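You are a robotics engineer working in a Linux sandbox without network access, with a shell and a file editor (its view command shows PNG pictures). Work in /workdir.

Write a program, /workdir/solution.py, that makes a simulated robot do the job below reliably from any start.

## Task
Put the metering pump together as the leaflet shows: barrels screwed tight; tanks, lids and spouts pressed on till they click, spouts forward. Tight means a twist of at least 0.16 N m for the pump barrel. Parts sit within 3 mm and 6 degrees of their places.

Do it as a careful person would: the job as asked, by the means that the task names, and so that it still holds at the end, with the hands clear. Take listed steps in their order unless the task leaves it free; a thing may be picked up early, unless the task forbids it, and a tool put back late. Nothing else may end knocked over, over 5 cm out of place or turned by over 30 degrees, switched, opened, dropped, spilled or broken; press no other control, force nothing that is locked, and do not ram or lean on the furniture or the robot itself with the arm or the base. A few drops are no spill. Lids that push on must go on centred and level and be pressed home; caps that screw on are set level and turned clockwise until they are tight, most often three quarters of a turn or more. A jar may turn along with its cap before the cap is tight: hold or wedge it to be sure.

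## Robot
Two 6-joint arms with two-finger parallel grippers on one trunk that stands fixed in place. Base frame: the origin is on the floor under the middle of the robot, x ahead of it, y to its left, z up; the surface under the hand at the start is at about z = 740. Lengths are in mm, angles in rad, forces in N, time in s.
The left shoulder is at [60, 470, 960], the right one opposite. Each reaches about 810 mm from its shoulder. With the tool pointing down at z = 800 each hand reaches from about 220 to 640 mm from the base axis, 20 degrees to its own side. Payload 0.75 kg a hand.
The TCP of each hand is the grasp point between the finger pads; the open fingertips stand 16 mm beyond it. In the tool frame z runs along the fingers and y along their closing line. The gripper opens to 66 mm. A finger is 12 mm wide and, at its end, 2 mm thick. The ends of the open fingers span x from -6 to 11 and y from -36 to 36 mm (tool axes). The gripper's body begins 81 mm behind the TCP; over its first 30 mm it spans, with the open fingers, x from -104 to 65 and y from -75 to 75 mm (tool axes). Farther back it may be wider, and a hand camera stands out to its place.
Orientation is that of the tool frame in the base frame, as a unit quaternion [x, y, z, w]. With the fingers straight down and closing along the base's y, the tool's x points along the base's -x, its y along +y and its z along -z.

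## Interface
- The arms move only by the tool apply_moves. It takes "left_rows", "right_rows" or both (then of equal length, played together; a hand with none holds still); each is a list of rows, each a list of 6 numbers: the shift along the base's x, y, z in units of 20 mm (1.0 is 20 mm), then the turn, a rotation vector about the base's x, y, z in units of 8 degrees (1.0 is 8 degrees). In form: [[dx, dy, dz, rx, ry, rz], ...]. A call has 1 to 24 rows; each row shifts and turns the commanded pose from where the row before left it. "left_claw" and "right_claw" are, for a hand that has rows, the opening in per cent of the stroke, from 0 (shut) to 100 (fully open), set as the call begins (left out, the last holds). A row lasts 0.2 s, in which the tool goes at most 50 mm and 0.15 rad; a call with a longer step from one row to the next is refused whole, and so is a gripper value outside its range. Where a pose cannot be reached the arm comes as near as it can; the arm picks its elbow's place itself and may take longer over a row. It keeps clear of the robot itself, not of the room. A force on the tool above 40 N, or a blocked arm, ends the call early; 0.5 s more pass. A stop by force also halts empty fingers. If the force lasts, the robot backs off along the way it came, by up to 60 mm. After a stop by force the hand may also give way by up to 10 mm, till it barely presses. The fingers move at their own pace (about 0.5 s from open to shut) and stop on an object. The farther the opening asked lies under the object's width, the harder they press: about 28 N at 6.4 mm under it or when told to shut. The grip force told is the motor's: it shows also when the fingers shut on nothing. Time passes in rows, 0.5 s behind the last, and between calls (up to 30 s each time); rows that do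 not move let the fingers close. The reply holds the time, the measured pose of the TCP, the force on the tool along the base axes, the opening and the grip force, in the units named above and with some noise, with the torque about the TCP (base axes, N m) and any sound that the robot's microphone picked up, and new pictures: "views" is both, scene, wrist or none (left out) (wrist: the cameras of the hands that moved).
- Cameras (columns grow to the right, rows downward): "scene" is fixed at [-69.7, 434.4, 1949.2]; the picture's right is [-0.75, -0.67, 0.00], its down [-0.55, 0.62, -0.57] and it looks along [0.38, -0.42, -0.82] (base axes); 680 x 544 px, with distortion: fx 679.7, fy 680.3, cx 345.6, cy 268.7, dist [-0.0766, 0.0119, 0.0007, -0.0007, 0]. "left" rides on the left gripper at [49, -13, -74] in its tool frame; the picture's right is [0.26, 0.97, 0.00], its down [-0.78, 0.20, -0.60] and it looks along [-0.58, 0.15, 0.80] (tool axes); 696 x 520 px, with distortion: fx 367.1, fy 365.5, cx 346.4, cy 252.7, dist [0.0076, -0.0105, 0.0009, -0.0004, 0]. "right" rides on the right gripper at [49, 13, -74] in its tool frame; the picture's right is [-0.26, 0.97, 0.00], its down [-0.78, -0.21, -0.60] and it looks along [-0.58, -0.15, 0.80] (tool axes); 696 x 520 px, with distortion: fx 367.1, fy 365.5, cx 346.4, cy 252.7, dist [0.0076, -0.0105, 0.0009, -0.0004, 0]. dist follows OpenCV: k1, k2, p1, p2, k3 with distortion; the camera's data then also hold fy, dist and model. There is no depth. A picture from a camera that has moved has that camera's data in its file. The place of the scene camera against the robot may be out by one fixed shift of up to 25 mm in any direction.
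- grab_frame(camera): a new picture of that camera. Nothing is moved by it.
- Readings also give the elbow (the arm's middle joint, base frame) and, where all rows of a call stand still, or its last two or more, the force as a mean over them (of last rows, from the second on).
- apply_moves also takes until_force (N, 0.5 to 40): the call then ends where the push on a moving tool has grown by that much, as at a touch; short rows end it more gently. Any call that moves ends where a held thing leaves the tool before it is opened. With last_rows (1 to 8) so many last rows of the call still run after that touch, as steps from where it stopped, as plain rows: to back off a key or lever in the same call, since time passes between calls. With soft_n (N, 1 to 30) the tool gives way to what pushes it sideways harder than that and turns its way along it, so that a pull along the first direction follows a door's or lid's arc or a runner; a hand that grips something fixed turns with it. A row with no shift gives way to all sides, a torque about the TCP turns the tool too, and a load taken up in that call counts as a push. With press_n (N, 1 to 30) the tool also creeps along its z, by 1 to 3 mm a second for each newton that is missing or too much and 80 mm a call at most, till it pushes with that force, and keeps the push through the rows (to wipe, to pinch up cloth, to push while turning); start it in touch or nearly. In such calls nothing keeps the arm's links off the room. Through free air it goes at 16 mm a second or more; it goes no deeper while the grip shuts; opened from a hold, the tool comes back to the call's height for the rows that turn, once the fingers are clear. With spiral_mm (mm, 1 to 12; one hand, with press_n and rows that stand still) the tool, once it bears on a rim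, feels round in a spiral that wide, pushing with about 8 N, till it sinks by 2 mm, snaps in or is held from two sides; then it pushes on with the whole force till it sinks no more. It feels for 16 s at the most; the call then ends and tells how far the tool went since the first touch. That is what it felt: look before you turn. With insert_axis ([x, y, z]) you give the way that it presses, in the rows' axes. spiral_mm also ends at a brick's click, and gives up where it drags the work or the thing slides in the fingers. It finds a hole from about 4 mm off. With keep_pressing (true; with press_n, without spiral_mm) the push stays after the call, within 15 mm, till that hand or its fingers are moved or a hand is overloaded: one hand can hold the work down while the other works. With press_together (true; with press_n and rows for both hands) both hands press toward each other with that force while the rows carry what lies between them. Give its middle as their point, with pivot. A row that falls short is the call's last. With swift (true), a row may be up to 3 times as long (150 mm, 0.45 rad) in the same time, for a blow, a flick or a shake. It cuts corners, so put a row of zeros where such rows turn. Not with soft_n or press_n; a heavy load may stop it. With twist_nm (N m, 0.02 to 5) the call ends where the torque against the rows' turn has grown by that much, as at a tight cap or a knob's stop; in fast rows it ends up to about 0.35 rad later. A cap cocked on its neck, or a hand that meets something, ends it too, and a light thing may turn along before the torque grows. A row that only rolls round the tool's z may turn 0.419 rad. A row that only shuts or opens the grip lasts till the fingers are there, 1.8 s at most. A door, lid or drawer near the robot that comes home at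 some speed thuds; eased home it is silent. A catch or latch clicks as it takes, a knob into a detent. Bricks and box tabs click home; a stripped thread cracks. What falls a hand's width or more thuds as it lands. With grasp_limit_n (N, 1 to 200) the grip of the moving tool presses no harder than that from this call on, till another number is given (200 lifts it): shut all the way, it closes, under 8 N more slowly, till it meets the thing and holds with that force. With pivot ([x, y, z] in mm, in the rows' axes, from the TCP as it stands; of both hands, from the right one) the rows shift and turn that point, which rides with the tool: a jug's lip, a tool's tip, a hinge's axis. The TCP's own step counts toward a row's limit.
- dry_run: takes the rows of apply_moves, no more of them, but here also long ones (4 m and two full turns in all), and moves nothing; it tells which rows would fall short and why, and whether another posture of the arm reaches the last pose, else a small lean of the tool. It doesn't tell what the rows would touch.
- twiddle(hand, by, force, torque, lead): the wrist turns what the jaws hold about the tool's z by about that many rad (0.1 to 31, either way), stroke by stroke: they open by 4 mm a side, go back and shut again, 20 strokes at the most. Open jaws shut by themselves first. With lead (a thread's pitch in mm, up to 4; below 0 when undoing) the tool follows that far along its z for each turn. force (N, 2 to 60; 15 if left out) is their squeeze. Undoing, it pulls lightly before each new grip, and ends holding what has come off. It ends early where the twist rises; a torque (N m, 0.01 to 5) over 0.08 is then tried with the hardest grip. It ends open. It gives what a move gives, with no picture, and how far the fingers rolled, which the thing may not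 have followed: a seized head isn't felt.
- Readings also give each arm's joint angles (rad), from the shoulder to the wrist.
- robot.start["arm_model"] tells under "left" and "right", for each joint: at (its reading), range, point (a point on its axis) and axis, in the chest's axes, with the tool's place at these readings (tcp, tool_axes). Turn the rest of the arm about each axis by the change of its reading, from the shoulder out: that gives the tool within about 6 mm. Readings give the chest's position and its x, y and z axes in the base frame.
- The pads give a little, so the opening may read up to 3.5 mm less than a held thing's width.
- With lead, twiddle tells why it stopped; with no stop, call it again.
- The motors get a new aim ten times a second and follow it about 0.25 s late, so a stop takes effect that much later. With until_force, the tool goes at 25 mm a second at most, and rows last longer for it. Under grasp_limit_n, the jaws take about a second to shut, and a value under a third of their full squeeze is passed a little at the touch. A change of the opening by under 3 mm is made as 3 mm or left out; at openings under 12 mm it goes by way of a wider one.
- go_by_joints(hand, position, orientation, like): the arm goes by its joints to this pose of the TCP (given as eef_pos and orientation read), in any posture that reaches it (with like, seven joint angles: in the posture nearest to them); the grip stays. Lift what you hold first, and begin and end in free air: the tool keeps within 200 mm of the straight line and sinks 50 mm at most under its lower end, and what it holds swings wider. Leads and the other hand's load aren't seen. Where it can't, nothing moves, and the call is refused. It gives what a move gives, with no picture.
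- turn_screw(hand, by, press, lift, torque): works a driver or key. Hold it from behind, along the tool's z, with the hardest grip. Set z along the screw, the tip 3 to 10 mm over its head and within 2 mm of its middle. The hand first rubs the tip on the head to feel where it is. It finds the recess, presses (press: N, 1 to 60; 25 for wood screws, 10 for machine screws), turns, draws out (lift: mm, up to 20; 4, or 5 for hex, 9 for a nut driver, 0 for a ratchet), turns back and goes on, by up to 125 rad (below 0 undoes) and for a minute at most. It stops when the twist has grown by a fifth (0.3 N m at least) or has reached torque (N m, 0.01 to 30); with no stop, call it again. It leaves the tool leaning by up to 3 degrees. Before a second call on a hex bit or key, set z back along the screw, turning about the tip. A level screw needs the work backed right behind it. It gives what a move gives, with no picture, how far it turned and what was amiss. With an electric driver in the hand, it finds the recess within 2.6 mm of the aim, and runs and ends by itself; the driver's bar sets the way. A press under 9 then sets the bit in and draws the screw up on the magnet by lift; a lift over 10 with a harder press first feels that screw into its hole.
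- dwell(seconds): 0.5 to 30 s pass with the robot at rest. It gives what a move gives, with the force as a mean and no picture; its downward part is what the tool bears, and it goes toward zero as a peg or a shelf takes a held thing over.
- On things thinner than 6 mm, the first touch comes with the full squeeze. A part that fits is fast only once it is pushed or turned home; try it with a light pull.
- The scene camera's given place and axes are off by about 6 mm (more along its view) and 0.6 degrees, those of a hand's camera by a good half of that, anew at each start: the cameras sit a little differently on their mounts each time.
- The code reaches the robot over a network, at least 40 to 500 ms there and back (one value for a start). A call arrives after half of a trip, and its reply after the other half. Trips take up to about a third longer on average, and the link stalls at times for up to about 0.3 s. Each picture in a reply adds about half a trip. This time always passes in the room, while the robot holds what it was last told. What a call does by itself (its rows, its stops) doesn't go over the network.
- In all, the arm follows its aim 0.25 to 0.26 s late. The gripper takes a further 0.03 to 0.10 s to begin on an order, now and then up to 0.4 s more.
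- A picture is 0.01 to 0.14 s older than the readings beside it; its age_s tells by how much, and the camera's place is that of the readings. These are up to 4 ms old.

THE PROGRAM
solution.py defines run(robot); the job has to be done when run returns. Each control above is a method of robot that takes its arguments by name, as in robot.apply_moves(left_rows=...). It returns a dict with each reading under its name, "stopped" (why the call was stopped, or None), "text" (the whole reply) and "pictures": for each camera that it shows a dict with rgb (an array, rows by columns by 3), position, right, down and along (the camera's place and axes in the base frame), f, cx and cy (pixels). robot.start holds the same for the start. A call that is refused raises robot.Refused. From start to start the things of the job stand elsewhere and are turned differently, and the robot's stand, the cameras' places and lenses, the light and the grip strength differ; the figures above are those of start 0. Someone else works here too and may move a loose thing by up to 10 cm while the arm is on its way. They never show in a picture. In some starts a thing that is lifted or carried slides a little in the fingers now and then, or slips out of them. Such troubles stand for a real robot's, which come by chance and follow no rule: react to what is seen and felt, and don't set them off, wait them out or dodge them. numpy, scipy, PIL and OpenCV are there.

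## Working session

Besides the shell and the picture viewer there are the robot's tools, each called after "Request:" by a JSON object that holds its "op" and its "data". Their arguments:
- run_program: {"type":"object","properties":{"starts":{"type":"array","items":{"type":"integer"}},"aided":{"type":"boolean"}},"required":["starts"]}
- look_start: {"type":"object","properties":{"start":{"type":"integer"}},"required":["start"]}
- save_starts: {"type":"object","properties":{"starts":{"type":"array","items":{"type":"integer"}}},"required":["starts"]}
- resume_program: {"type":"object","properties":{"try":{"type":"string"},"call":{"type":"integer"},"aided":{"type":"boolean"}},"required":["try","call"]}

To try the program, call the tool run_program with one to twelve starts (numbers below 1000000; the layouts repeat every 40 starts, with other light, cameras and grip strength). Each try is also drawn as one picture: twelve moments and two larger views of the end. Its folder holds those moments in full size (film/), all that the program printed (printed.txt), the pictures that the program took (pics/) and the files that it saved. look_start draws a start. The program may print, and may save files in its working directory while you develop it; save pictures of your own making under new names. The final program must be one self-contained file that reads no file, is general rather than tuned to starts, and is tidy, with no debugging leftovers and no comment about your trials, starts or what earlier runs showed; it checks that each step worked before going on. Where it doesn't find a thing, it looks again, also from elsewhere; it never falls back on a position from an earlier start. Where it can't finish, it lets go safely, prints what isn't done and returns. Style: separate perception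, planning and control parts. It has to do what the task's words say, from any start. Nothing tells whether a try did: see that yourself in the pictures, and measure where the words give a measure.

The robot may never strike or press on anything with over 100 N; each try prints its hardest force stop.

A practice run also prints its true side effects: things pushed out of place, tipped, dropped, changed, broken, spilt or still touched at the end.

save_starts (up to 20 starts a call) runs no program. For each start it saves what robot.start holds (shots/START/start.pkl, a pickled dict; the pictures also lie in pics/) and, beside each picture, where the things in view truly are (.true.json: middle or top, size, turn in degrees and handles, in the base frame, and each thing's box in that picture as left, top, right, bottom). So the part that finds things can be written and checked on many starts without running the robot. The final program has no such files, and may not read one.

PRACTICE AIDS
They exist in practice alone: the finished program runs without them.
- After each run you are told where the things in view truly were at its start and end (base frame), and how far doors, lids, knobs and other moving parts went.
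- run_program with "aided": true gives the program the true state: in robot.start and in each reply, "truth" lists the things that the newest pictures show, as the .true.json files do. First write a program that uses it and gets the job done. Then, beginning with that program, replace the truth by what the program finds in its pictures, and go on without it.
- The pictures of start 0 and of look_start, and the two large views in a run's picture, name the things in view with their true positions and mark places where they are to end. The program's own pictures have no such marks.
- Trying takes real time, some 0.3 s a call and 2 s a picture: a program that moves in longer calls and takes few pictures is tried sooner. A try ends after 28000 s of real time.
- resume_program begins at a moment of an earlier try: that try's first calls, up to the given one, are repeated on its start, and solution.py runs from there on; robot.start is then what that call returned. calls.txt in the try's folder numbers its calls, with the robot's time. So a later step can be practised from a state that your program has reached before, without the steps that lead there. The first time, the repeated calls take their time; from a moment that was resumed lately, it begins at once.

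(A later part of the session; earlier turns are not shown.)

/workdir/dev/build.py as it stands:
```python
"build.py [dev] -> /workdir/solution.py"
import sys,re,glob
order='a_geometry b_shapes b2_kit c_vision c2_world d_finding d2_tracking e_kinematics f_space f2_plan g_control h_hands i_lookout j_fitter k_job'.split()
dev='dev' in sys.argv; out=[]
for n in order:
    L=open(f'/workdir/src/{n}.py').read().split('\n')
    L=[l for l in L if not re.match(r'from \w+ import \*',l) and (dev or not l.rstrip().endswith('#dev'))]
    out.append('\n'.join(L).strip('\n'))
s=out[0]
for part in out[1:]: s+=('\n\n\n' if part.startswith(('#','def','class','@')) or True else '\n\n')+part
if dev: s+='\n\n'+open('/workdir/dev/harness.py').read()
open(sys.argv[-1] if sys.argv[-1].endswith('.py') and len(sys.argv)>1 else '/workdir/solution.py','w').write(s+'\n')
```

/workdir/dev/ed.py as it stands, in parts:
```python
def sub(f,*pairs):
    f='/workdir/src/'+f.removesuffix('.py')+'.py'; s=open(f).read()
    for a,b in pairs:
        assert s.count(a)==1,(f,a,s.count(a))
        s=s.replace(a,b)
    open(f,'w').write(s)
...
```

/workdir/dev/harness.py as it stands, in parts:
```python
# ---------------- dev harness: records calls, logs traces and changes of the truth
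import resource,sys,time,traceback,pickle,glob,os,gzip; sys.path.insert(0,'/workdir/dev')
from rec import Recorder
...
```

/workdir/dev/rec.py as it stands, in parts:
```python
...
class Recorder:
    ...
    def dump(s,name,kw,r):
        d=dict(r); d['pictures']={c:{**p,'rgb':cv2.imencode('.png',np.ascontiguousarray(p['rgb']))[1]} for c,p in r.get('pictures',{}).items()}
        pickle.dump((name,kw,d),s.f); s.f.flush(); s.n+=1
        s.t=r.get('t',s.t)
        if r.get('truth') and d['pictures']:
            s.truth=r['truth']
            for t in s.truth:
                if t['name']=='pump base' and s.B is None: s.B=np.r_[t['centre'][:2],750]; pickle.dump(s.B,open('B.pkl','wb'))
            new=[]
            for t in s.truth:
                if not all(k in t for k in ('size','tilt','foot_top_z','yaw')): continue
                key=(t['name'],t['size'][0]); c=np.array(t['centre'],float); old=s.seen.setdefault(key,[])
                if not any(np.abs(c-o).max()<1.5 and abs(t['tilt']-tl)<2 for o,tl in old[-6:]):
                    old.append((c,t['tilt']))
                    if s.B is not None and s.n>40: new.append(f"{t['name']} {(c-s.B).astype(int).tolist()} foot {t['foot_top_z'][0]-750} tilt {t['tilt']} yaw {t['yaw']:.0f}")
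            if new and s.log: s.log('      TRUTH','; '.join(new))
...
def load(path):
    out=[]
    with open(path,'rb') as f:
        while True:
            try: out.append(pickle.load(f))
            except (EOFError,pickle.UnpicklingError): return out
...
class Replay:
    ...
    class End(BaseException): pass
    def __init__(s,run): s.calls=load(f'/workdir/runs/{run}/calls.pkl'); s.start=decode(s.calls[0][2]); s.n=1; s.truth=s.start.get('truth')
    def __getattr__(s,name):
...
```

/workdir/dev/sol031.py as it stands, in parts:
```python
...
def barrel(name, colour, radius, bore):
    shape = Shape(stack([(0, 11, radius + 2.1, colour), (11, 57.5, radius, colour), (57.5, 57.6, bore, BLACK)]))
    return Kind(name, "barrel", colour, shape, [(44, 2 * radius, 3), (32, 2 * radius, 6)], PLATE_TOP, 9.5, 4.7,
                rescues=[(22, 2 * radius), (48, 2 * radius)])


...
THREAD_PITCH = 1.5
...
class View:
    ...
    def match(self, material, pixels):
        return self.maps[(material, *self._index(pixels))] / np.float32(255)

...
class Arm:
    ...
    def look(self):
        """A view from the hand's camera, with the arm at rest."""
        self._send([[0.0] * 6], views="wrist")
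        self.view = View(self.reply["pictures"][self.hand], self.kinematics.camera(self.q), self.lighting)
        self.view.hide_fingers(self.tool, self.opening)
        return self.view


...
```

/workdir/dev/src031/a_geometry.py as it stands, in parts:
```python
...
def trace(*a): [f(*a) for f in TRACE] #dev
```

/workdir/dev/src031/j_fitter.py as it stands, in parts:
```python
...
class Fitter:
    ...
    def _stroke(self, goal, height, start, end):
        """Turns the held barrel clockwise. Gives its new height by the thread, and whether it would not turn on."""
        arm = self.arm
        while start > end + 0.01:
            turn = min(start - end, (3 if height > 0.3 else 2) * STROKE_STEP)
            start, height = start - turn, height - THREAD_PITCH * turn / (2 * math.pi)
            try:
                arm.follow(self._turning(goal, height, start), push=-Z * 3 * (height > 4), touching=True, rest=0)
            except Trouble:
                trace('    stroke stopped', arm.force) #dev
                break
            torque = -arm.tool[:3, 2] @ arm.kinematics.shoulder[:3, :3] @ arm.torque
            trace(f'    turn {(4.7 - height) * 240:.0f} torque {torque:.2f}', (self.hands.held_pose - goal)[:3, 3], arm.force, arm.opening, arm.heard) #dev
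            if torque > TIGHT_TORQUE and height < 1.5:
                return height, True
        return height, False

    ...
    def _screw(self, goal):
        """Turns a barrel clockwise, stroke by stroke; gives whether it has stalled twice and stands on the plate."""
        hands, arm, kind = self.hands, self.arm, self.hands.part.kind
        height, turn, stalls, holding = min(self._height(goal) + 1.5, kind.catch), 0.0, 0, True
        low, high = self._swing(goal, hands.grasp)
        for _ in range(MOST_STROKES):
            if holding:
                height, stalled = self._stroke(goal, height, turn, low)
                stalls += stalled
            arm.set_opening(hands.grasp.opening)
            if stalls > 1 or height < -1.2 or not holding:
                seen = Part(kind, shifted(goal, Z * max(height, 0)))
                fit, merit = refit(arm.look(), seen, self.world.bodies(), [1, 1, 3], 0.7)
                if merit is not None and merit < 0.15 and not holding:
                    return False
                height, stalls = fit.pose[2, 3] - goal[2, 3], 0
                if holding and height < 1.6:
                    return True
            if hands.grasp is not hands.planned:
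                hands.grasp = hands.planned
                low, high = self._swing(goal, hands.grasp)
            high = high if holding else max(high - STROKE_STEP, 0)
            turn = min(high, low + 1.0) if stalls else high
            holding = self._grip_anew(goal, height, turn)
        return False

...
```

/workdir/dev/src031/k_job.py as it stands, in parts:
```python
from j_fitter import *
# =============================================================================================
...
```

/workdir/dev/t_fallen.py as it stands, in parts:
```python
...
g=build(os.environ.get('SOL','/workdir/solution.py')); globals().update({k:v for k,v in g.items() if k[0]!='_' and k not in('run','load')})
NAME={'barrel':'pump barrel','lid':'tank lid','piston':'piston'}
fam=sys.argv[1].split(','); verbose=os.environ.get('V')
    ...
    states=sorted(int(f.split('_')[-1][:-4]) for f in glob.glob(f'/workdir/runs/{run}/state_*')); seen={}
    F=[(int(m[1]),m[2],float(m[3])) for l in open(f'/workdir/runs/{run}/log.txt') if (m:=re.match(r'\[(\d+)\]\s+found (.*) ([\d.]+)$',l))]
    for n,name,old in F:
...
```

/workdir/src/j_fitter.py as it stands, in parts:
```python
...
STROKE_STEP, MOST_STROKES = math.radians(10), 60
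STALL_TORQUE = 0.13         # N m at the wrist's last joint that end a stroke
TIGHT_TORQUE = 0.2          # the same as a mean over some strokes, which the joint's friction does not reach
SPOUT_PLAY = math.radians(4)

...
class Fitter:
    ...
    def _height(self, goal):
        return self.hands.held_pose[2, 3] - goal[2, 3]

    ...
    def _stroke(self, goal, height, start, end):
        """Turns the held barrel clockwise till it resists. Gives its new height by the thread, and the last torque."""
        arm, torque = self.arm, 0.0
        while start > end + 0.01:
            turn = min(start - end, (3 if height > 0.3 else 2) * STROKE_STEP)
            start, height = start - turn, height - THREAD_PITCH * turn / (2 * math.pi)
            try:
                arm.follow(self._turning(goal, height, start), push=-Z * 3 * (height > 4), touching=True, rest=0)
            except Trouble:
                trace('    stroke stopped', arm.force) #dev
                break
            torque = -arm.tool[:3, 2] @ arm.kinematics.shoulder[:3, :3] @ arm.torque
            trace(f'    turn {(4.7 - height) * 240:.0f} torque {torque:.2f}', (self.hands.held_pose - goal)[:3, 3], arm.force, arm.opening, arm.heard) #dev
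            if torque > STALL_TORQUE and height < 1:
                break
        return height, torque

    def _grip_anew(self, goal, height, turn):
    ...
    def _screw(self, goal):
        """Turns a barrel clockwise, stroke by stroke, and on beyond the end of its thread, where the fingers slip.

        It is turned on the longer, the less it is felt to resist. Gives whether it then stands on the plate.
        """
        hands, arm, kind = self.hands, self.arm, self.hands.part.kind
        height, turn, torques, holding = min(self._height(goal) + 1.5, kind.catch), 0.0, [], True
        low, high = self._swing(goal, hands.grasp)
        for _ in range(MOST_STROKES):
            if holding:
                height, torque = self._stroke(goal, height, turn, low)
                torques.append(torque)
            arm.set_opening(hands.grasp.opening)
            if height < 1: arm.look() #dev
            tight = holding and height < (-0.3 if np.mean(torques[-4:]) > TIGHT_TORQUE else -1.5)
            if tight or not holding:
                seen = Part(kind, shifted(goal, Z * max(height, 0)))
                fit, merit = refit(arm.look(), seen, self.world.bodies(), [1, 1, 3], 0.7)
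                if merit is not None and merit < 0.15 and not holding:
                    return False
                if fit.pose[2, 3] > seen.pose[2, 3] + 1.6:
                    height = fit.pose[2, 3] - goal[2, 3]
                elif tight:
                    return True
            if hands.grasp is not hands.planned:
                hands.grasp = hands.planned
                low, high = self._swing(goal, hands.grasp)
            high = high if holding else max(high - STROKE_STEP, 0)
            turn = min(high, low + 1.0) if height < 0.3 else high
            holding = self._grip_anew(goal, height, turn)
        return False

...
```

```bash
cd /workdir; cat > dev/t_tight.py <<'E'
import sys,glob,re,pickle; sys.path.insert(0,'/workdir/dev')
from rec import *
for d in sorted(glob.glob('/workdir/runs/'+sys.argv[1]+'*')):
    B=np.array(pickle.load(open(d+'/B.pkl','rb'))); C=load(d+'/calls.pkl'); L=open(d+'/log.txt').read().split('\n')
    segs=[]; 
    for l in L:
        m=re.match(r'\[(\d+)\] ===== (\w+) barrel.*',l)
        if m: segs.append([m[2],re.findall(r"\('(\w+)', (-?\d+)",l)[-1],[]])
        elif '=====' in l: segs.append([None,None,[]])
        m=re.match(r'\[(\d+)\]\s+turn (-?\d+) torque (\S+)',l)
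        if m: segs[-1][2].append((int(m[1]),int(m[2]),m[3]))
        m=re.match(r'\[(\d+)\]\s+(stroke stopped|regrip stopped)',l)
        if m: segs[-1][2].append((int(m[1]),2000,m[2].upper()))
    for col,gr,ev in segs:
        if not ev: continue
        side=1 if col=='blue' else -1; o=[]
        for k,(n,a,t) in enumerate(ev):
            if a<980: continue
            o.append(f'{t}' if a==2000 else f'{a}:{t}')
            for c in C[n+1:(ev[k+1][0] if k+1<len(ev) else n+4)]:
                tr=[x for x in c[2].get('truth') or [] if x['name']=='pump barrel' and abs(x['centre'][1]-B[1]-45*side)<12 and abs(x['centre'][0]-B[0]+18)<12]
                if c[2]['pictures'] and tr: o.append(f"<{tr[0]['yaw']:.0f}>"); break
        print(d[-8:].split('t')[-1],col,gr[0][0]+gr[1],' '.join(o).replace(':0.',':.'),flush=True)
E
timeout 500 python dev/t_tight.py 032
```

```text
104 red l30 1000:.09 1030:.04 1050:-0.01 <-90> 1080:.12 1100:.28 <-128> 1120:.09 1140:.35 <-129> 1160:.15 <-129> 1180:.13 <-129> 1200:.12 1220:.32 <-129>
104 blue l0 985:.03 1015:.04 1035:.06 <37> 1065:.17 <8> 1085:.40 <-10> 1105:.54 <-10> 1125:.45 <-10> 1145:.49 <-10> 1165:.48 <-10> 1185:.49 <-10> 1205:.45 <-10>
44 red r20 1000:.05 1030:-0.02 1060:.09 1070:.21 <141> 1090:.19 <131> 1110:.19 <131> 1130:.23 <131> 1150:.25 <131> 1170:.21 <131> 1190:.22 <131> 1210:.23 <131>
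44 blue l55 995:.05 1025:.08 1040:.01 <-108> 1070:.06 1090:.11 1110:.22 <-150> 1130:.16 <-150> 1150:.14 <-150> 1170:.10 1190:.09 1207:.22 <-150> 1227:.13 1247:.15 <-150> 1267:.22 <-150> 1287:.15 <-150> 1307:.17 <-150> 1327:.15 <-150> 1347:.12 1367:.29 <-150> 1387:.13 <-150> 1407:.15 <-150> 1427:.17 <-150> 1447:.16 <-150> 1467:.07 1487:.31 <-150> 1507:.20 <-150>
45 red l35 995:.08 1010:.04 <-141> 1040:-0.06 1070:.17 <159> 1090:.30 <152> 1110:.15 <146> 1130:.15 <146> 1150:.22 <146> 1170:.12 1190:.34 <146> 1210:.15 <146>
45 blue l0 985:.10 1015:.04 1035:-0.00 <-175> 1065:.23 <156> 1085:.42 <138> 1105:.70 <138> 1125:.60 <138> 1145:.56 <138> 1165:.55 <138> 1185:.59 <138> 1205:.57 <138>
48 blue l40 1000:-0.02 1030:-0.05 1035:-0.03 <119> 1065:.07 1085:.26 <85> 1105:.19 <85> 1125:.17 <85> 1145:.20 <85> 1165:.20 <85> 1185:.16 <85> 1205:.18 <85> 1225:.23 <85> 1245:.13 1265:.15 <85> 1285:.12 1305:.15 <85> 1325:.09 1345:.13 1362:.26 <85> 1382:.13 <85> 1402:.15 <85> 1422:.07 1442:.13 <85> 1462:.13 <85> 1482:.16 <85> 1502:.09 1522:.12 1540:.30 <85>
48 red r45 1005:.02 1020:-0.06 <83> 1050:.04 1065:.05 <42> 1085:.20 <30> 1105:.15 <30> 1125:.24 <30> 1145:.25 <30> 1165:.27 <30> 1185:.18 <30> 1205:.27 <30>
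49 blue l30 995:-0.03 1025:-0.04 1030:.10 <102> 1060:-0.00 1080:.09 1100:.33 <43> 1120:.34 <43> 1140:.27 <43> 1160:.29 <43> 1180:.25 <43> 1200:.21 <43> 1220:.33 <43>
49 red r30 985:-0.02 1015:-0.01 1045:-0.03 1060:-0.10 <-56> 1080:.04 1100:.20 <-82> 1120:-0.04 1140:.13 <-82> 1160:-0.00 1180:.21 <-82> 1200:-0.03 1220:.10 1237:.28 <-82>
50 blue r10 985:.00 1015:-0.02 1035:.05 <-90> 1065:.08 1085:.35 <-140> 1105:.19 <-149> 1125:.18 <-149> 1145:.20 <-149> 1165:.19 <-149> 1185:.22 <-149> 1205:.18 <-149> 1225:.26 <-149>
50 red r50 1000:-0.03 1030:.03 1060:-0.02 1080:.09 <7> 1100:.10 1120:.17 <-13> 1140:.17 <-13> 1160:.17 <-13> 1180:.16 <-13> 1200:.15 <-13> 1220:.17 <-13> 1240:.16 <-13> 1260:.14 <-13> 1280:.17 <-13> 1300:.16 <-13> 1320:.16 <-13> 1340:.16 <-13> 1360:.22 <-13> 1380:.19 <-13> 1400:.23 <-13> 1420:.18 <-13>
53 blue l0 985:.10 1015:.07 1035:.03 <171> 1065:.15 <141> 1085:.34 <122> 1105:.36 <119> 1125:.28 <119> 1145:.30 <118> 1165:.25 <118> 1185:.22 <117> 1205:.14 <117>
53 red r55 995:.06 1025:.01 1040:.05 <132> 1070:-0.01 1090:.25 <86> 1110:.13 <86> 1130:.19 <86> 1150:.07 1170:.25 <86> 1190:.15 <86> 1210:.03 1230:.26 <86>
57 blue r10 985:.02 1015:.06 1035:.04 <99> 1065:.10 1085:.32 <51> 1105:.64 <50> 1125:.58 <50> 1145:.54 <50> 1165:.52 <50> 1185:.54 <50> 1205:.52 <50>
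57 red r0 985:-0.01 1015:.11 1035:.10 <-88> 1065:.12 1085:.26 <-129> 1105:.39 <-138> 1125:.42 <-138> 1145:.41 <-138> 1165:.41 <-138> 1185:.39 <-138> 1205:.43 <-138>
60 blue r20 980:-0.08 1005:.03 <142> 1035:-0.02 1065:.14 <90> 1085:.35 <75> 1105:.32 <75> 1125:.35 <75> 1145:.34 <75> 1165:.28 <75> 1185:.32 <75> 1205:.32 <75>
60 red r0 985:.03 1015:.07 1035:.04 <-2> 1065:.13 <-31> 1085:.27 <-46> 1105:.40 <-54> 1125:.42 <-54> 1145:.37 <-54> 1165:.45 <-54> 1185:.46 <-54> 1205:.39 <-54>
62 blue l30 1000:-0.06 1020:-0.03 <-12> 1050:-0.01 1080:.14 <-72> 1100:.15 <-75> STROKE STOPPED <-75> 1140:.11 1160:.30 <-75> STROKE STOPPED <-74> 1200:.18 <-75> 1220:.18 <-75> 1240:.17 <-75> 1260:.21 <-75> 1280:.20 <-75> 1300:.18 <-75> 1320:.18 <-75> 1340:.24 <-75>
62 red r10 985:.05 1015:-0.01 <49> 1045:.06 1075:.08 1095:.30 <-28> 1115:.33 <-30> 1135:.41 <-30> 1155:.30 <-30> 1175:.35 <-30> 1195:.33 <-30> 1215:.41 <-30>
66 red r20 995:-0.05 1025:.04 1035:.03 <-169> 1065:.11 1085:.39 <150> 1105:.08 1125:.36 <150> STROKE STOPPED <150> 1165:.18 <150> 1185:.18 <150> 1205:.16 <150> 1225:.20 <150> 1245:.15 <150> 1265:.19 <150> 1285:.22 <150> 1305:.16 <150> 1325:.19 <150> 1345:.15 <150> STROKE STOPPED <150> 1385:.17 <150> 1405:.14 <150> 1425:.19 <150> 1445:.19 <150> 1465:.16 <150> 1485:.15 <150> 1505:.19 <150>
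66 blue l55 1000:-0.17 <123> 1030:.12 1060:.08 1080:.10 1100:.22 <40> 1120:.24 <40> 1140:.18 <40> 1160:.18 <40> 1180:.14 <40> 1200:.23 <40> 1220:.10 1240:.18 <40> 1260:.16 <40> 1280:.12 1300:.17 <40> 1320:.18 <40> 1340:.18 <40> 1360:.20 <40> 1380:.12 1400:.15 <40> 1420:.07 1440:.21 <40> 1460:.17 <40> 1480:.15 <40> 1500:.18 <40>
78 blue l20 1005:-0.03 1025:-0.01 <130> 1055:-0.03 1085:.26 <75> 1105:.04 1125:.23 <75> 1145:.02 1165:.22 <75> 1185:-0.03 1205:.21 <75>
78 red r50 995:-0.03 1025:.12 1055:.01 1075:.18 <44> 1095:.18 <25> 1115:.17 <24> 1135:.14 <24> 1155:.11 1175:.21 <24> 1195:.16 <24> 1215:.15 <24> 1235:.21 <24> 1255:.19 <24> 1275:.19 <24> 1295:.17 <24> 1315:.17 <24> 1335:.21 <24> 1355:.13 1375:.18 <24> 1395:.14 <24> 1415:.14 <24> 1435:.19 <24> 1455:.16 <24> 1475:.19 <24> 1495:.25 <24>
```

```bash
cd /workdir; cat > /tmp/e.py <<'E'
import sys; sys.path.insert(0,'/workdir/dev')
from ed import *
sub('j_fitter',
("""STALL_TORQUE = 0.13         # N m at the wrist's last joint that end a stroke
TIGHT_TORQUE = 0.2          # the same as a mean over some strokes, which the joint's friction does not reach
""","""STALL_TORQUE = 0.13         # N m at the wrist's last joint; a barrel that runs free seldom takes as much
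"""),
('''        """Turns the held barrel clockwise till it resists. Gives its new height by the thread, and the last torque."""
        arm, torque = self.arm, 0.0
''','''        """Turns the held barrel clockwise. Gives its new height by the thread, and whether it would not turn on."""
        arm = self.arm
'''),
("""                trace('    stroke stopped', arm.force) #dev
                break
""","""                trace('    stroke stopped', arm.force) #dev
                return height, True
"""),
("""            if torque > STALL_TORQUE and height < 1:
                break
        return height, torque
""","""            if torque > STALL_TORQUE and height < 0.5:
                return height, True
        return height, False
"""),
('''        """Turns a barrel clockwise, stroke by stroke, and on beyond the end of its thread, where the fingers slip.

        It is turned on the longer, the less it is felt to resist. Gives whether it then stands on the plate.
        """
''','''        """Turns a barrel clockwise, stroke by stroke, till the fingers slip on it; gives whether it is tight.

        For that it has to be past the end of its thread, to stall three times running and to stand on the plate.
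        If no stall is felt, one more full turn makes sure.
        """
'''),
("height, turn, torques, holding = min(self._height(goal) + 1.5, kind.catch), 0.0, [], True","height, turn, stalls, holding = min(self._height(goal) + 1.5, kind.catch), 0.0, 0, True"),
("""                height, torque = self._stroke(goal, height, turn, low)
                torques.append(torque)
""","""                height, stalled = self._stroke(goal, height, turn, low)
                stalls = stalls + 1 if stalled else 0
"""),
("            if height < 1: arm.look() #dev\n","            if height < 0.5: arm.look() #dev\n"),
("tight = holding and height < (-0.3 if np.mean(torques[-4:]) > TIGHT_TORQUE else -1.5)","tight = holding and height < (0 if stalls >= 3 else -THREAD_PITCH)"),
("turn = min(high, low + 1.0) if height < 0.3 else high","turn = min(high, low + 1.0) if stalls else high"),
)
E
python /tmp/e.py; sed -n '/def _stroke/,/def _grip_anew/p;/def _screw/,/def _check_seated/p' src/j_fitter.py;  grep -n -B6 -A6 "stroke stopped" runs/032_start62/log.txt | cut -c1-150 | head -60
```

```text
    def _stroke(self, goal, height, start, end):
        """Turns the held barrel clockwise. Gives its new height by the thread, and whether it would not turn on."""
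        arm = self.arm
        while start > end + 0.01:
            turn = min(start - end, (3 if height > 0.3 else 2) * STROKE_STEP)
            start, height = start - turn, height - THREAD_PITCH * turn / (2 * math.pi)
            try:
                arm.follow(self._turning(goal, height, start), push=-Z * 3 * (height > 4), touching=True, rest=0)
            except Trouble:
                trace('    stroke stopped', arm.force) #dev
                return height, True
            torque = -arm.tool[:3, 2] @ arm.kinematics.shoulder[:3, :3] @ arm.torque
            trace(f'    turn {(4.7 - height) * 240:.0f} torque {torque:.2f}', (self.hands.held_pose - goal)[:3, 3], arm.force, arm.opening, arm.heard) #dev
            if torque > STALL_TORQUE and height < 0.5:
                return height, True
        return height, False

    def _grip_anew(self, goal, height, turn):
    def _screw(self, goal):
        """Turns a barrel clockwise, stroke by stroke, till the fingers slip on it; gives whether it is tight.

        For that it has to be past the end of its thread, to stall three times running and to stand on the plate.
        If no stall is felt, one more full turn makes sure.
        """
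        hands, arm, kind = self.hands, self.arm, self.hands.part.kind
        height, turn, stalls, holding = min(self._height(goal) + 1.5, kind.catch), 0.0, 0, True
        low, high = self._swing(goal, hands.grasp)
        for _ in range(MOST_STROKES):
            if holding:
                height, stalled = self._stroke(goal, height, turn, low)
                stalls = stalls + 1 if stalled else 0
            arm.set_opening(hands.grasp.opening)
            if height < 0.5: arm.look() #dev
            tight = holding and height < (0 if stalls >= 3 else -THREAD_PITCH)
            if tight or not holding:
                seen = Part(kind, shifted(goal, Z * max(height, 0)))
                fit, merit = refit(arm.look(), seen, self.world.bodies(), [1, 1, 3], 0.7)
                if merit is not None and merit < 0.15 and not holding:
                    return False
                if fit.pose[2, 3] > seen.pose[2, 3] + 1.6:
                    height = fit.pose[2, 3] - goal[2, 3]
                elif tight:
                    return True
            if hands.grasp is not hands.planned:
                hands.grasp = hands.planned
                low, high = self._swing(goal, hands.grasp)
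            high = high if holding else max(high - STROKE_STEP, 0)
            turn = min(high, low + 1.0) if stalls else high
            holding = self._grip_anew(goal, height, turn)
        return False

    def _check_seated(self, part):
143-[231]     regrip [-0.22  0.18 -0.95  0.1  -0.05 -0.04]
144-[234]     turn 1050 torque -0.01 [-0.2  -0.25  0.21] [ 12.5 -14.7  -3.5] 32.0 
145-[235]     turn 1080 torque 0.14 [-0.11 -0.3   0.2 ] [-14.1  10.7   0.1] 32.0 
146-[238]     regrip [ 0.11  0.29  1.31 -0.05 -0.04  0.28]
147-[241]     turn 1100 torque 0.15 [-0.43 -0.32  1.12] [ 10.4 -11.8  -3.9] 32.4 
148-[244]     regrip [ 0.44 -0.32 -0.75  0.21 -0.08  0.09]
149:[247]     stroke stopped [ 8.7 -9.8 -2.3]
150-[251]     settle [-0.54 -0.23 -2.34] [0.2  0.5  0.23]
151-[251]     regrip [-0.51 -0.24 -2.35  0.2   0.5   0.23]
152-[254]     turn 1140 torque 0.11 [-1.63  0.75 -2.75] [ 13.  -14.7  -4.5] 32.4 
153-[255]     turn 1160 torque 0.30 [-0.96  0.12 -1.74] [-14.1  12.    0. ] 32.0 
154-[259]     settle [ 0.16  0.27 -3.47] [0.2  0.13 0.16]
155-[259]     regrip [ 0.17  0.26 -3.47  0.2   0.13  0.16]
156:[262]     stroke stopped [-3.6  5.  -6.9]
157-[266]     settle [-0.86  0.47 -0.95] [-0.06  0.5   0.52]
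158-[266]     regrip [-0.83  0.48 -0.96 -0.05  0.49  0.52]
159-[269]     turn 1200 torque 0.18 [ 0.37 -0.66 -2.12] [ 12.2 -14.9  -3.8] 32.4 
160-[273]     settle [-1.41  1.95 -2.27] [0.27 0.23 0.09]
161-[274]     settle [ 0.28  0.36 -1.11] [ 0.32 -0.07  0.12]
162-[274]     regrip [ 0.28  0.34 -1.11  0.32 -0.07  0.12]
```

```bash
cd /workdir; rm dev/only.txt; python dev/build.py dev; python -c "
import runpy; runpy.run_path('solution.py')"; rm -rf runs/00* runs/01*/pics runs/02[0-6]*/pics
```

```text
(no output)
```

Request:
{"op": "run_program", "data": {"starts": [110,111,112,113,114,115,116,117,118,119,120,121], "aided": true}}

```text
start 110: the program ran to its end; ended at 1742 s after 964 calls; force stops 0; side effects: none; picture: runs/033_start110/film.png
truly, at the start (base frame, mm): strainer middle [702.0, -192.0, 757.0], turned -42.0 degrees; piston middle [420.0, -150.0, 795.0], turned 90.0 degrees; strainer middle [454.0, -289.0, 767.0], turned -163.0 degrees; piston middle [420.0, -210.0, 795.0], turned 90.0 degrees; yoke middle [520.0, 380.0, 770.0], turned -90.0 degrees; resin tank middle [552.0, 250.0, 797.0], turned -95.0 degrees; tank lid middle [601.0, 423.0, 759.0], turned -4.0 degrees; pump barrel middle [451.0, 223.0, 779.0], turned 52.0 degrees; spout middle [414.0, 420.0, 785.0], turned -90.0 degrees; hardener tank middle [491.0, -95.0, 797.0], turned -85.0 degrees; tank lid middle [531.0, -332.0, 759.0], turned -118.0 degrees; pump barrel middle [640.0, -165.0, 779.0], turned -123.0 degrees; spout middle [678.0, 418.0, 785.0], turned 81.0 degrees; pump base middle [485.0, 50.0, 770.0], turned -90.0 degrees; green carrying board middle [520.0, 50.0, 751.0], turned -90.0 degrees
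truly, at the end (base frame, mm): piston middle [467.0, 95.0, 836.0], turned -14.0 degrees; piston middle [467.0, 5.0, 836.0], turned 46.0 degrees; yoke middle [468.0, 50.0, 885.0], turned -90.0 degrees; resin tank middle [537.0, 95.0, 828.0], turned -109.0 degrees; tank lid middle [537.0, 95.0, 878.0], turned -49.0 degrees; pump barrel middle [467.0, 95.0, 809.0], turned 52.0 degrees; spout middle [396.0, 71.0, 815.0], turned -91.0 degrees; hardener tank middle [537.0, 5.0, 828.0], turned -114.0 degrees; tank lid middle [537.0, 5.0, 878.0], turned -166.0 degrees; pump barrel middle [467.0, 5.0, 809.0], turned -78.0 degrees; spout middle [396.0, 29.0, 815.0], turned -90.0 degrees
The metering pump is assembled.

start 111: the program ran to its end; ended at 1835 s after 984 calls; force stops 0; side effects: none; picture: runs/033_start111/film.png
truly, at the start (base frame, mm): strainer middle [472.0, -274.0, 767.0], turned 52.0 degrees; piston middle [420.0, -150.0, 795.0], turned 90.0 degrees; strainer middle [538.0, -335.0, 767.0], turned 98.0 degrees; piston middle [420.0, -210.0, 795.0], turned 90.0 degrees; yoke middle [520.0, 380.0, 770.0], turned -90.0 degrees; resin tank middle [633.0, 238.0, 797.0], turned 5.0 degrees; tank lid middle [455.0, 293.0, 759.0], turned 99.0 degrees; pump barrel middle [447.0, 223.0, 779.0], turned 97.0 degrees; spout middle [448.0, 434.0, 785.0], turned -113.0 degrees; hardener tank middle [601.0, -325.0, 797.0], turned -155.0 degrees; tank lid middle [608.0, -116.0, 759.0], turned -139.0 degrees; pump barrel middle [689.0, -152.0, 779.0], turned -100.0 degrees; spout middle [622.0, 299.0, 785.0], turned 76.0 degrees; pump base middle [485.0, 50.0, 770.0], turned -90.0 degrees; green carrying board middle [520.0, 50.0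, 751.0], turned -90.0 degrees
truly, at the end (base frame, mm): piston middle [467.0, 95.0, 836.0], turned -166.0 degrees; piston middle [467.0, 4.0, 836.0], turned 149.0 degrees; yoke middle [468.0, 49.0, 885.0], turned -90.0 degrees; resin tank middle [537.0, 95.0, 828.0], turned -25.0 degrees; tank lid middle [537.0, 95.0, 878.0], turned 159.0 degrees; pump barrel middle [467.0, 95.0, 809.0], turned 113.0 degrees; spout middle [396.0, 70.0, 815.0], turned -90.0 degrees; hardener tank middle [537.0, 5.0, 828.0], turned -80.0 degrees; tank lid middle [537.0, 5.0, 878.0], turned -139.0 degrees; pump barrel middle [467.0, 5.0, 809.0], turned -84.0 degrees; spout middle [396.0, 29.0, 815.0], turned -90.0 degrees
Setback: the yoke is no longer where it was.
The metering pump is assembled.

start 112: the program ran to its end; ended at 2157 s after 982 calls; force stops 0; side effects: none; picture: runs/033_start112/film.png
truly, at the start (base frame, mm): strainer middle [613.0, -263.0, 767.0], turned -149.0 degrees; piston middle [370.0, -100.0, 795.0], turned 90.0 degrees; strainer middle [550.0, -77.0, 767.0], turned 21.0 degrees; piston middle [370.0, -160.0, 795.0], turned 90.0 degrees; yoke middle [460.0, 485.0, 770.0], turned 82.0 degrees; resin tank middle [593.0, 313.0, 797.0], turned -176.0 degrees; tank lid middle [616.0, 443.0, 759.0], turned 163.0 degrees; pump barrel middle [350.0, 302.0, 779.0], turned 133.0 degrees; spout middle [471.0, 373.0, 785.0], turned -37.0 degrees; hardener tank middle [629.0, -206.0, 797.0], turned -1.0 degrees; tank lid middle [541.0, -248.0, 759.0], turned 132.0 degrees; pump barrel middle [581.0, -121.0, 779.0], turned 141.0 degrees; spout middle [350.0, 423.0, 785.0], turned -107.0 degrees; pump base middle [435.0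, 100.0, 770.0], turned -90.0 degrees; green carrying board middle [470.0, 100.0, 751.0], turned -90.0 degrees
truly, at the end (base frame, mm): piston middle [417.0, 145.0, 836.0], turned 120.0 degrees; piston middle [417.0, 55.0, 836.0], turned 60.0 degrees; yoke middle [417.0, 101.0, 885.0], turned 90.0 degrees; resin tank middle [487.0, 145.0, 828.0], turned 169.0 degrees; tank lid middle [487.0, 145.0, 878.0], turned 134.0 degrees; pump barrel middle [417.0, 145.0, 809.0], turned 135.0 degrees; spout middle [346.0, 80.0, 815.0], turned -90.0 degrees; hardener tank middle [487.0, 55.0, 828.0], turned 44.0 degrees; tank lid middle [487.0, 55.0, 878.0], turned 57.0 degrees; pump barrel middle [417.0, 55.0, 809.0], turned -175.0 degrees; spout middle [346.0, 120.0, 815.0], turned -88.0 degrees
Setback: the blue barrel is no longer where it was.
Setback: the spout is no longer where it was.
The metering pump is assembled.

start 113: the program ran to its end; ended at 2216 s after 1072 calls; force stops 0; side effects: none; picture: runs/033_start113/film.png
truly, at the start (base frame, mm): strainer middle [463.0, -144.0, 767.0], turned -131.0 degrees; piston middle [420.0, -200.0, 795.0], turned 90.0 degrees; strainer middle [557.0, -328.0, 767.0], turned 165.0 degrees; piston middle [420.0, -260.0, 795.0], turned 90.0 degrees; yoke middle [679.0, 270.0, 770.0], turned -96.0 degrees; resin tank middle [605.0, 192.0, 797.0], turned -87.0 degrees; tank lid middle [590.0, 397.0, 759.0], turned -71.0 degrees; pump barrel middle [683.0, 170.0, 779.0], turned 64.0 degrees; spout middle [418.0, 384.0, 785.0], turned -45.0 degrees; hardener tank middle [546.0, -258.0, 797.0], turned -74.0 degrees; tank lid middle [605.0, -384.0, 759.0], turned -164.0 degrees; pump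 barrel middle [514.0, -133.0, 779.0], turned -83.0 degrees; spout middle [502.0, 370.0, 785.0], turned -89.0 degrees; pump base middle [485.0, 0.0, 770.0], turned -90.0 degrees; green carrying board middle [520.0, 0.0, 751.0], turned -90.0 degrees
truly, at the end (base frame, mm): piston middle [467.0, 45.0, 836.0], turned 50.0 degrees; piston middle [467.0, -45.0, 836.0], turned 102.0 degrees; yoke middle [467.0, 1.0, 885.0], turned -90.0 degrees; resin tank middle [537.0, 45.0, 828.0], turned -40.0 degrees; tank lid middle [537.0, 45.0, 878.0], turned -56.0 degrees; pump barrel middle [467.0, 45.0, 809.0], turned 3.0 degrees; spout middle [396.0, -20.0, 815.0], turned -90.0 degrees; hardener tank middle [537.0, -45.0, 828.0], turned -80.0 degrees; tank lid middle [537.0, -45.0, 878.0], turned -165.0 degrees; pump barrel middle [467.0, -45.0, 809.0], turned -54.0 degrees; spout middle [396.0, 21.0, 815.0], turned -90.0 degrees
Setback: the resin tank has slid in the fingers.
Setback: the spout has slid in the fingers.
The metering pump is assembled.

start 114: the program ran to its end; ended at 1609 s after 871 calls; force stops 0; side effects: none; picture: runs/033_start114/film.png
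truly, at the start (base frame, mm): strainer middle [617.0, -258.0, 767.0], turned -49.0 degrees; piston middle [370.0, -250.0, 795.0], turned 90.0 degrees; strainer middle [581.0, -327.0, 767.0], turned 71.0 degrees; piston middle [370.0, -310.0, 795.0], turned 90.0 degrees; yoke middle [470.0, 280.0, 770.0], turned -90.0 degrees; resin tank middle [633.0, 133.0, 797.0], turned 173.0 degrees; tank lid middle [567.0, 217.0, 759.0], turned 158.0 degrees; pump barrel middle [495.0, 136.0, 779.0], turned 17.0 degrees; spout middle [399.0, 302.0, 785.0], turned -52.0 degrees; hardener tank middle [489.0, -382.0, 797.0], turned 21.0 degrees; tank lid middle [580.0, -441.0, 759.0], turned 169.0 degrees; pump barrel middle [592.0, -211.0, 779.0], turned 2.0 degrees; spout middle [396.0, 190.0, 785.0], turned 42.0 degrees; pump base middle [435.0, -50.0, 770.0], turned -90.0 degrees; green carrying board middle [470.0, -50.0, 751.0], turned -90.0 degrees
truly, at the end (base frame, mm): piston middle [417.0, -5.0, 836.0], turned 59.0 degrees; piston middle [417.0, -95.0, 836.0], turned 104.0 degrees; yoke middle [418.0, -50.0, 885.0], turned 90.0 degrees; resin tank middle [487.0, -5.0, 828.0], turned 159.0 degrees; tank lid middle [487.0, -5.0, 878.0], turned 113.0 degrees; pump barrel middle [417.0, -5.0, 809.0], turned 33.0 degrees; spout middle [346.0, -71.0, 815.0], turned -90.0 degrees; hardener tank middle [487.0, -95.0, 828.0], turned 51.0 degrees; tank lid middle [487.0, -95.0, 878.0], turned -146.0 degrees; pump barrel middle [417.0, -95.0, 809.0], turned 47.0 degrees; spout middle [346.0, -30.0, 815.0], turned -90.0 degrees; teal t-shirt middle [707.0, 618.0, 786.0], its own corners (two of the hem, then the upper outer ends) [[712.0, 646.0, 786.0], [614.0, 608.0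, 741.0], [690.0, 644.0, 741.0], [780.0, 499.0, 741.0]], the middle of its top edge [695.0, 589.0, 747.0], 12% lying open
The metering pump is assembled.

start 115: the program ran to its end; ended at 1836 s after 923 calls; force stops 0; side effects: none; picture: runs/033_start115/film.png
truly, at the start (base frame, mm): strainer middle [615.0, -238.0, 767.0], turned -141.0 degrees; piston middle [370.0, -100.0, 795.0], turned 90.0 degrees; strainer middle [459.0, -282.0, 767.0], turned 131.0 degrees; piston middle [370.0, -160.0, 795.0], turned 90.0 degrees; yoke middle [549.0, 497.0, 770.0], turned 26.0 degrees; resin tank middle [606.0, 309.0, 797.0], turned -70.0 degrees; tank lid middle [510.0, 406.0, 759.0], turned 76.0 degrees; pump barrel middle [486.0, 290.0, 779.0], turned -9.0 degrees; spout middle [431.0, 459.0, 785.0], turned -179.0 degrees; hardener tank middle [630.0, -69.0, 797.0], turned -148.0 degrees; tank lid middle [499.0, -117.0, 759.0], turned -155.0 degrees; pump barrel middle [425.0, -66.0, 779.0], turned 110.0 degrees; spout middle [436.0, 346.0, 785.0], turned -175.0 degrees; pump base middle [435.0, 100.0, 770.0], turned -90.0 degrees; green carrying board middle [470.0, 100.0, 751.0], turned -90.0 degrees
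truly, at the end (base frame, mm): piston middle [418.0, 145.0, 836.0], turned 87.0 degrees; piston middle [418.0, 55.0, 836.0], turned 48.0 degrees; yoke middle [418.0, 100.0, 885.0], turned -90.0 degrees; resin tank middle [488.0, 145.0, 828.0], turned -99.0 degrees; tank lid middle [488.0, 145.0, 878.0], turned 31.0 degrees; pump barrel middle [418.0, 145.0, 809.0], turned 7.0 degrees; spout middle [347.0, 80.0, 815.0], turned -91.0 degrees; hardener tank middle [488.0, 55.0, 828.0], turned -170.0 degrees; tank lid middle [488.0, 55.0, 878.0], turned 175.0 degrees; pump barrel middle [418.0, 55.0, 809.0], turned 138.0 degrees; spout middle [347.0, 120.0, 815.0], turned -89.0 degrees
Setback: the blue barrel is no longer where it was.
Setback: the hardener tank has slid in the fingers.
The metering pump is assembled.

start 116: the program ran to its end; ended at 1891 s after 960 calls; force stops 0; side effects: none; picture: runs/033_start116/film.png
truly, at the start (base frame, mm): strainer middle [518.0, -363.0, 767.0], turned -177.0 degrees; piston middle [420.0, -250.0, 795.0], turned 90.0 degrees; strainer middle [497.0, -329.0, 767.0], turned 51.0 degrees; piston middle [420.0, -310.0, 795.0], turned 90.0 degrees; yoke middle [520.0, 280.0, 770.0], turned -90.0 degrees; resin tank middle [646.0, 151.0, 797.0], turned -48.0 degrees; tank lid middle [610.0, 260.0, 759.0], turned 90.0 degrees; pump barrel middle [459.0, 126.0, 779.0], turned -169.0 degrees; spout middle [439.0, 236.0, 785.0], turned -60.0 degrees; hardener tank middle [674.0, -225.0, 797.0], turned -42.0 degrees; tank lid middle [642.0, -340.0, 759.0], turned 165.0 degrees; pump barrel middle [442.0, -204.0, 779.0], turned -133.0 degrees; spout middle [690.0, 297.0, 785.0], turned 105.0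 degrees; pump base middle [485.0, -50.0, 770.0], turned -90.0 degrees; green carrying board middle [520.0, -50.0, 751.0], turned -90.0 degrees
truly, at the end (base frame, mm): piston middle [467.0, -5.0, 836.0], turned 30.0 degrees; piston middle [467.0, -95.0, 836.0], turned 104.0 degrees; yoke middle [468.0, -50.0, 885.0], turned -90.0 degrees; resin tank middle [537.0, -5.0, 828.0], turned -65.0 degrees; tank lid middle [537.0, -5.0, 878.0], turned 105.0 degrees; pump barrel middle [467.0, -5.0, 809.0], turned -152.0 degrees; spout middle [396.0, -71.0, 815.0], turned -90.0 degrees; hardener tank middle [537.0, -95.0, 828.0], turned -12.0 degrees; tank lid middle [537.0, -95.0, 878.0], turned 90.0 degrees; pump barrel middle [467.0, -95.0, 809.0], turned -103.0 degrees; spout middle [396.0, -30.0, 815.0], turned -90.0 degrees
Setback: the blue barrel is no longer where it was.
Setback: the strainer is no longer where it was.
The metering pump is assembled.

start 117: the program ran to its end; ended at 1829 s after 871 calls; force stops 0; side effects: none; picture: runs/033_start117/film.png
truly, at the start (base frame, mm): strainer middle [478.0, -55.0, 767.0], turned 44.0 degrees; piston middle [370.0, -100.0, 795.0], turned 90.0 degrees; strainer middle [560.0, -70.0, 767.0], turned -103.0 degrees; piston middle [370.0, -160.0, 795.0], turned 90.0 degrees; yoke middle [482.0, 481.0, 770.0], turned 3.0 degrees; resin tank middle [551.0, 294.0, 797.0], turned 90.0 degrees; tank lid middle [618.0, 443.0, 759.0], turned -29.0 degrees; pump barrel middle [637.0, 312.0, 779.0], turned 101.0 degrees; spout middle [492.0, 395.0, 785.0], turned -18.0 degrees; hardener tank middle [435.0, -75.0, 797.0], turned -1.0 degrees; tank lid middle [486.0, -184.0, 759.0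], turned -125.0 degrees; pump barrel middle [536.0, -249.0, 779.0], turned -107.0 degrees; spout middle [429.0, 372.0, 785.0], turned -106.0 degrees; pump base middle [435.0, 100.0, 770.0], turned -90.0 degrees; green carrying board middle [470.0, 100.0, 751.0], turned -90.0 degrees
truly, at the end (base frame, mm): piston middle [417.0, 145.0, 836.0], turned 134.0 degrees; piston middle [417.0, 55.0, 836.0], turned 60.0 degrees; yoke middle [417.0, 99.0, 885.0], turned -90.0 degrees; resin tank middle [487.0, 145.0, 828.0], turned 74.0 degrees; tank lid middle [487.0, 145.0, 878.0], turned -63.0 degrees; pump barrel middle [417.0, 145.0, 809.0], turned 161.0 degrees; spout middle [346.0, 80.0, 815.0], turned -91.0 degrees; hardener tank middle [487.0, 55.0, 828.0], turned 44.0 degrees; tank lid middle [487.0, 55.0, 878.0], turned 145.0 degrees; pump barrel middle [417.0, 55.0, 809.0], turned -77.0 degrees; spout middle [346.0, 120.0, 815.0], turned -89.0 degrees
The metering pump is assembled.

start 118: the program ran to its end; ended at 2201 s after 1043 calls; force stops 0; side effects: none; picture: runs/033_start118/film.png
truly, at the start (base frame, mm): strainer middle [647.0, -315.0, 757.0], turned -63.0 degrees; piston middle [370.0, -300.0, 795.0], turned 90.0 degrees; strainer middle [389.0, -265.0, 767.0], turned -164.0 degrees; piston middle [370.0, -360.0, 795.0], turned 90.0 degrees; yoke middle [470.0, 230.0, 770.0], turned -90.0 degrees; resin tank middle [560.0, 110.0, 797.0], turned -90.0 degrees; tank lid middle [597.0, 240.0, 759.0], turned -179.0 degrees; pump barrel middle [465.0, 100.0, 779.0], turned 90.0 degrees; spout middle [509.0, 127.0, 785.0], turned 0.0 degrees; hardener tank middle [578.0, -282.0, 797.0], turned -121.0 degrees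; tank lid middle [479.0, -354.0, 759.0], turned 3.0 degrees; pump barrel middle [689.0, -334.0, 755.0], turned -95.0 degrees; spout middle [569.0, 168.0, 785.0], turned 80.0 degrees; pump base middle [435.0, -100.0, 770.0], turned -90.0 degrees; green carrying board middle [470.0, -100.0, 751.0], turned -90.0 degrees
truly, at the end (base frame, mm): piston middle [417.0, -55.0, 836.0], turned 104.0 degrees; piston middle [417.0, -145.0, 836.0], turned 121.0 degrees; yoke middle [417.0, -101.0, 885.0], turned -90.0 degrees; resin tank middle [487.0, -56.0, 828.0], turned -75.0 degrees; tank lid middle [487.0, -56.0, 878.0], turned -164.0 degrees; pump barrel middle [417.0, -55.0, 809.0], turned 105.0 degrees; spout middle [346.0, -121.0, 815.0], turned -89.0 degrees; hardener tank middle [487.0, -146.0, 828.0], turned -107.0 degrees; tank lid middle [487.0, -146.0, 878.0], turned 33.0 degrees; pump barrel middle [417.0, -145.0, 809.0], turned 20.0 degrees; spout middle [346.0, -80.0, 815.0], turned -89.0 degrees; teal t-shirt middle [707.0, 569.0, 786.0], its own corners (two of the hem, then the upper outer ends) [[712.0, 596.0, 786.0], [614.0, 558.0, 741.0], [690.0, 595.0, 741.0], [780.0, 449.0, 741.0]], the middle of its top edge [695.0, 540.0, 747.0], 12% lying open
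The metering pump is assembled.

start 119: the program ran to its end; ended at 1837 s after 1004 calls; force stops 0; side effects: none; picture: runs/033_start119/film.png
truly, at the start (base frame, mm): strainer middle [422.0, -308.0, 767.0], turned -130.0 degrees; piston middle [370.0, -300.0, 795.0], turned 90.0 degrees; strainer middle [471.0, -369.0, 767.0], turned 67.0 degrees; piston middle [370.0, -360.0, 795.0], turned 90.0 degrees; yoke middle [470.0, 230.0, 770.0], turned -90.0 degrees; resin tank middle [385.0, 76.0, 797.0], turned 64.0 degrees; tank lid middle [562.0, 297.0, 759.0], turned 49.0 degrees; pump barrel middle [477.0, 110.0, 779.0], turned -64.0 degrees; spout middle [364.0, 270.0, 785.0], turned -90.0 degrees; hardener tank middle [389.0, -248.0, 797.0], turned -177.0 degrees; tank lid middle [633.0, -343.0, 759.0], turned 23.0 degrees; pump barrel middle [440.0, -456.0, 779.0], turned -128.0 degrees; spout middle [560.0, 136.0, 785.0], turned -61.0 degrees; pump base middle [435.0, -100.0, 770.0], turned -90.0 degrees; green carrying board middle [470.0, -100.0, 751.0], turned -90.0 degrees
truly, at the end (base frame, mm): piston middle [417.0, -55.0, 836.0], turned 91.0 degrees; piston middle [417.0, -145.0, 836.0], turned 121.0 degrees; yoke middle [418.0, -100.0, 885.0], turned 90.0 degrees; resin tank middle [487.0, -55.0, 828.0], turned 48.0 degrees; tank lid middle [487.0, -55.0, 878.0], turned 64.0 degrees; pump barrel middle [417.0, -55.0, 809.0], turned -17.0 degrees; spout middle [346.0, -80.0, 815.0], turned -88.0 degrees; hardener tank middle [487.0, -145.0, 828.0], turned -162.0 degrees; tank lid middle [487.0, -145.0, 878.0], turned 38.0 degrees; pump barrel middle [417.0, -145.0, 809.0], turned -62.0 degrees; spout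 middle [346.0, -121.0, 815.0], turned -87.0 degrees; teal t-shirt middle [707.0, 569.0, 786.0], its own corners (two of the hem, then the upper outer ends) [[712.0, 596.0, 786.0], [614.0, 558.0, 741.0], [690.0, 595.0, 741.0], [780.0, 449.0, 741.0]], the middle of its top edge [695.0, 540.0, 747.0], 12% lying open
Setback: the spout does not point forward.
The metering pump is assembled.

start 120: the program ran to its end; ended at 1630 s after 894 calls; force stops 1, the hardest at 40 N; side effects: none; picture: runs/033_start120/film.png
truly, at the start (base frame, mm): strainer middle [618.0, -241.0, 767.0], turned 28.0 degrees; piston middle [370.0, -300.0, 795.0], turned 90.0 degrees; strainer middle [398.0, -365.0, 767.0], turned -117.0 degrees; piston middle [370.0, -360.0, 795.0], turned 90.0 degrees; yoke middle [627.0, 259.0, 770.0], turned -89.0 degrees; resin tank middle [359.0, 94.0, 797.0], turned -57.0 degrees; tank lid middle [477.0, 271.0, 759.0], turned -86.0 degrees; pump barrel middle [549.0, 74.0, 779.0], turned 82.0 degrees; spout middle [576.0, 142.0, 785.0], turned 19.0 degrees; hardener tank middle [587.0, -306.0, 797.0], turned -26.0 degrees; tank lid middle [507.0, -469.0, 759.0], turned 149.0 degrees; pump barrel middle [473.0, -349.0, 779.0], turned -134.0 degrees; spout middle [425.0, 187.0, 785.0], turned 144.0 degrees; pump base middle [435.0, -100.0, 770.0], turned -90.0 degrees; green carrying board middle [470.0, -100.0, 751.0], turned -90.0 degrees
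truly, at the end (base frame, mm): piston middle [417.0, -55.0, 836.0], turned 104.0 degrees; piston middle [417.0, -145.0, 836.0], turned 120.0 degrees; yoke middle [418.0, -100.0, 885.0], turned -90.0 degrees; resin tank middle [487.0, -55.0, 828.0], turned -72.0 degrees; tank lid middle [487.0, -55.0, 878.0], turned -11.0 degrees; pump barrel middle [417.0, -55.0, 809.0], turned 99.0 degrees; spout middle [346.0, -80.0, 815.0], turned -88.0 degrees; hardener tank middle [487.0, -145.0, 828.0], turned -11.0 degrees; tank lid middle [487.0, -145.0, 878.0], turned 179.0 degrees; pump barrel middle [417.0, -145.0, 809.0], turned -89.0 degrees; spout middle [346.0, -120.0, 815.0], turned -92.0 degrees; teal t-shirt middle [707.0, 568.0, 786.0], its own corners (two of the hem, then the upper outer ends) [[712.0, 596.0, 786.0], [614.0, 558.0, 741.0], [690.0, 594.0, 741.0], [780.0, 449.0, 741.0]], the middle of its top edge [695.0, 539.0, 747.0], 12% lying open
The metering pump is assembled.

start 121: the program ran to its end; ended at 2023 s after 1116 calls; force stops 0; side effects: none; picture: runs/033_start121/film.png
truly, at the start (base frame, mm): strainer middle [476.0, -345.0, 767.0], turned -99.0 degrees; piston middle [370.0, -300.0, 795.0], turned 90.0 degrees; strainer middle [421.0, -389.0, 767.0], turned 26.0 degrees; piston middle [370.0, -360.0, 795.0], turned 90.0 degrees; yoke middle [470.0, 230.0, 770.0], turned -90.0 degrees; resin tank middle [610.0, 109.0, 797.0], turned 116.0 degrees; tank lid middle [571.0, 197.0, 759.0], turned -21.0 degrees; pump barrel middle [393.0, 98.0, 779.0], turned 16.0 degrees; spout middle [391.0, 163.0, 785.0], turned -144.0 degrees; hardener tank middle [608.0, -416.0, 797.0], turned -96.0 degrees; tank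 lid middle [530.0, -374.0, 759.0], turned -91.0 degrees; pump barrel middle [632.0, -269.0, 779.0], turned 138.0 degrees; spout middle [543.0, 287.0, 785.0], turned 86.0 degrees; pump base middle [435.0, -100.0, 770.0], turned -90.0 degrees; green carrying board middle [470.0, -100.0, 751.0], turned -90.0 degrees
truly, at the end (base frame, mm): piston middle [417.0, -55.0, 836.0], turned 105.0 degrees; piston middle [417.0, -145.0, 836.0], turned 121.0 degrees; yoke middle [418.0, -99.0, 885.0], turned -90.0 degrees; resin tank middle [488.0, -55.0, 828.0], turned 86.0 degrees; tank lid middle [488.0, -55.0, 878.0], turned -97.0 degrees; pump barrel middle [417.0, -55.0, 809.0], turned 75.0 degrees; spout middle [346.0, -79.0, 815.0], turned -90.0 degrees; hardener tank middle [487.0, -145.0, 828.0], turned -52.0 degrees; tank lid middle [487.0, -145.0, 878.0], turned -76.0 degrees; pump barrel middle [417.0, -145.0, 809.0], turned 153.0 degrees; spout middle [346.0, -121.0, 815.0], turned -88.0 degrees; teal t-shirt middle [707.0, 568.0, 786.0], its own corners (two of the hem, then the upper outer ends) [[712.0, 596.0, 786.0], [614.0, 558.0, 741.0], [690.0, 594.0, 741.0], [780.0, 449.0, 741.0]], the middle of its top edge [695.0, 539.0, 747.0], 12% lying open
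Setback: the right arm was stopped (stopped in row 5 (right hand): the held thing left the tool; the commanded pose is now the measured one).
Setback: the red barrel slipped out of the fingers.
The metering pump is assembled.
```

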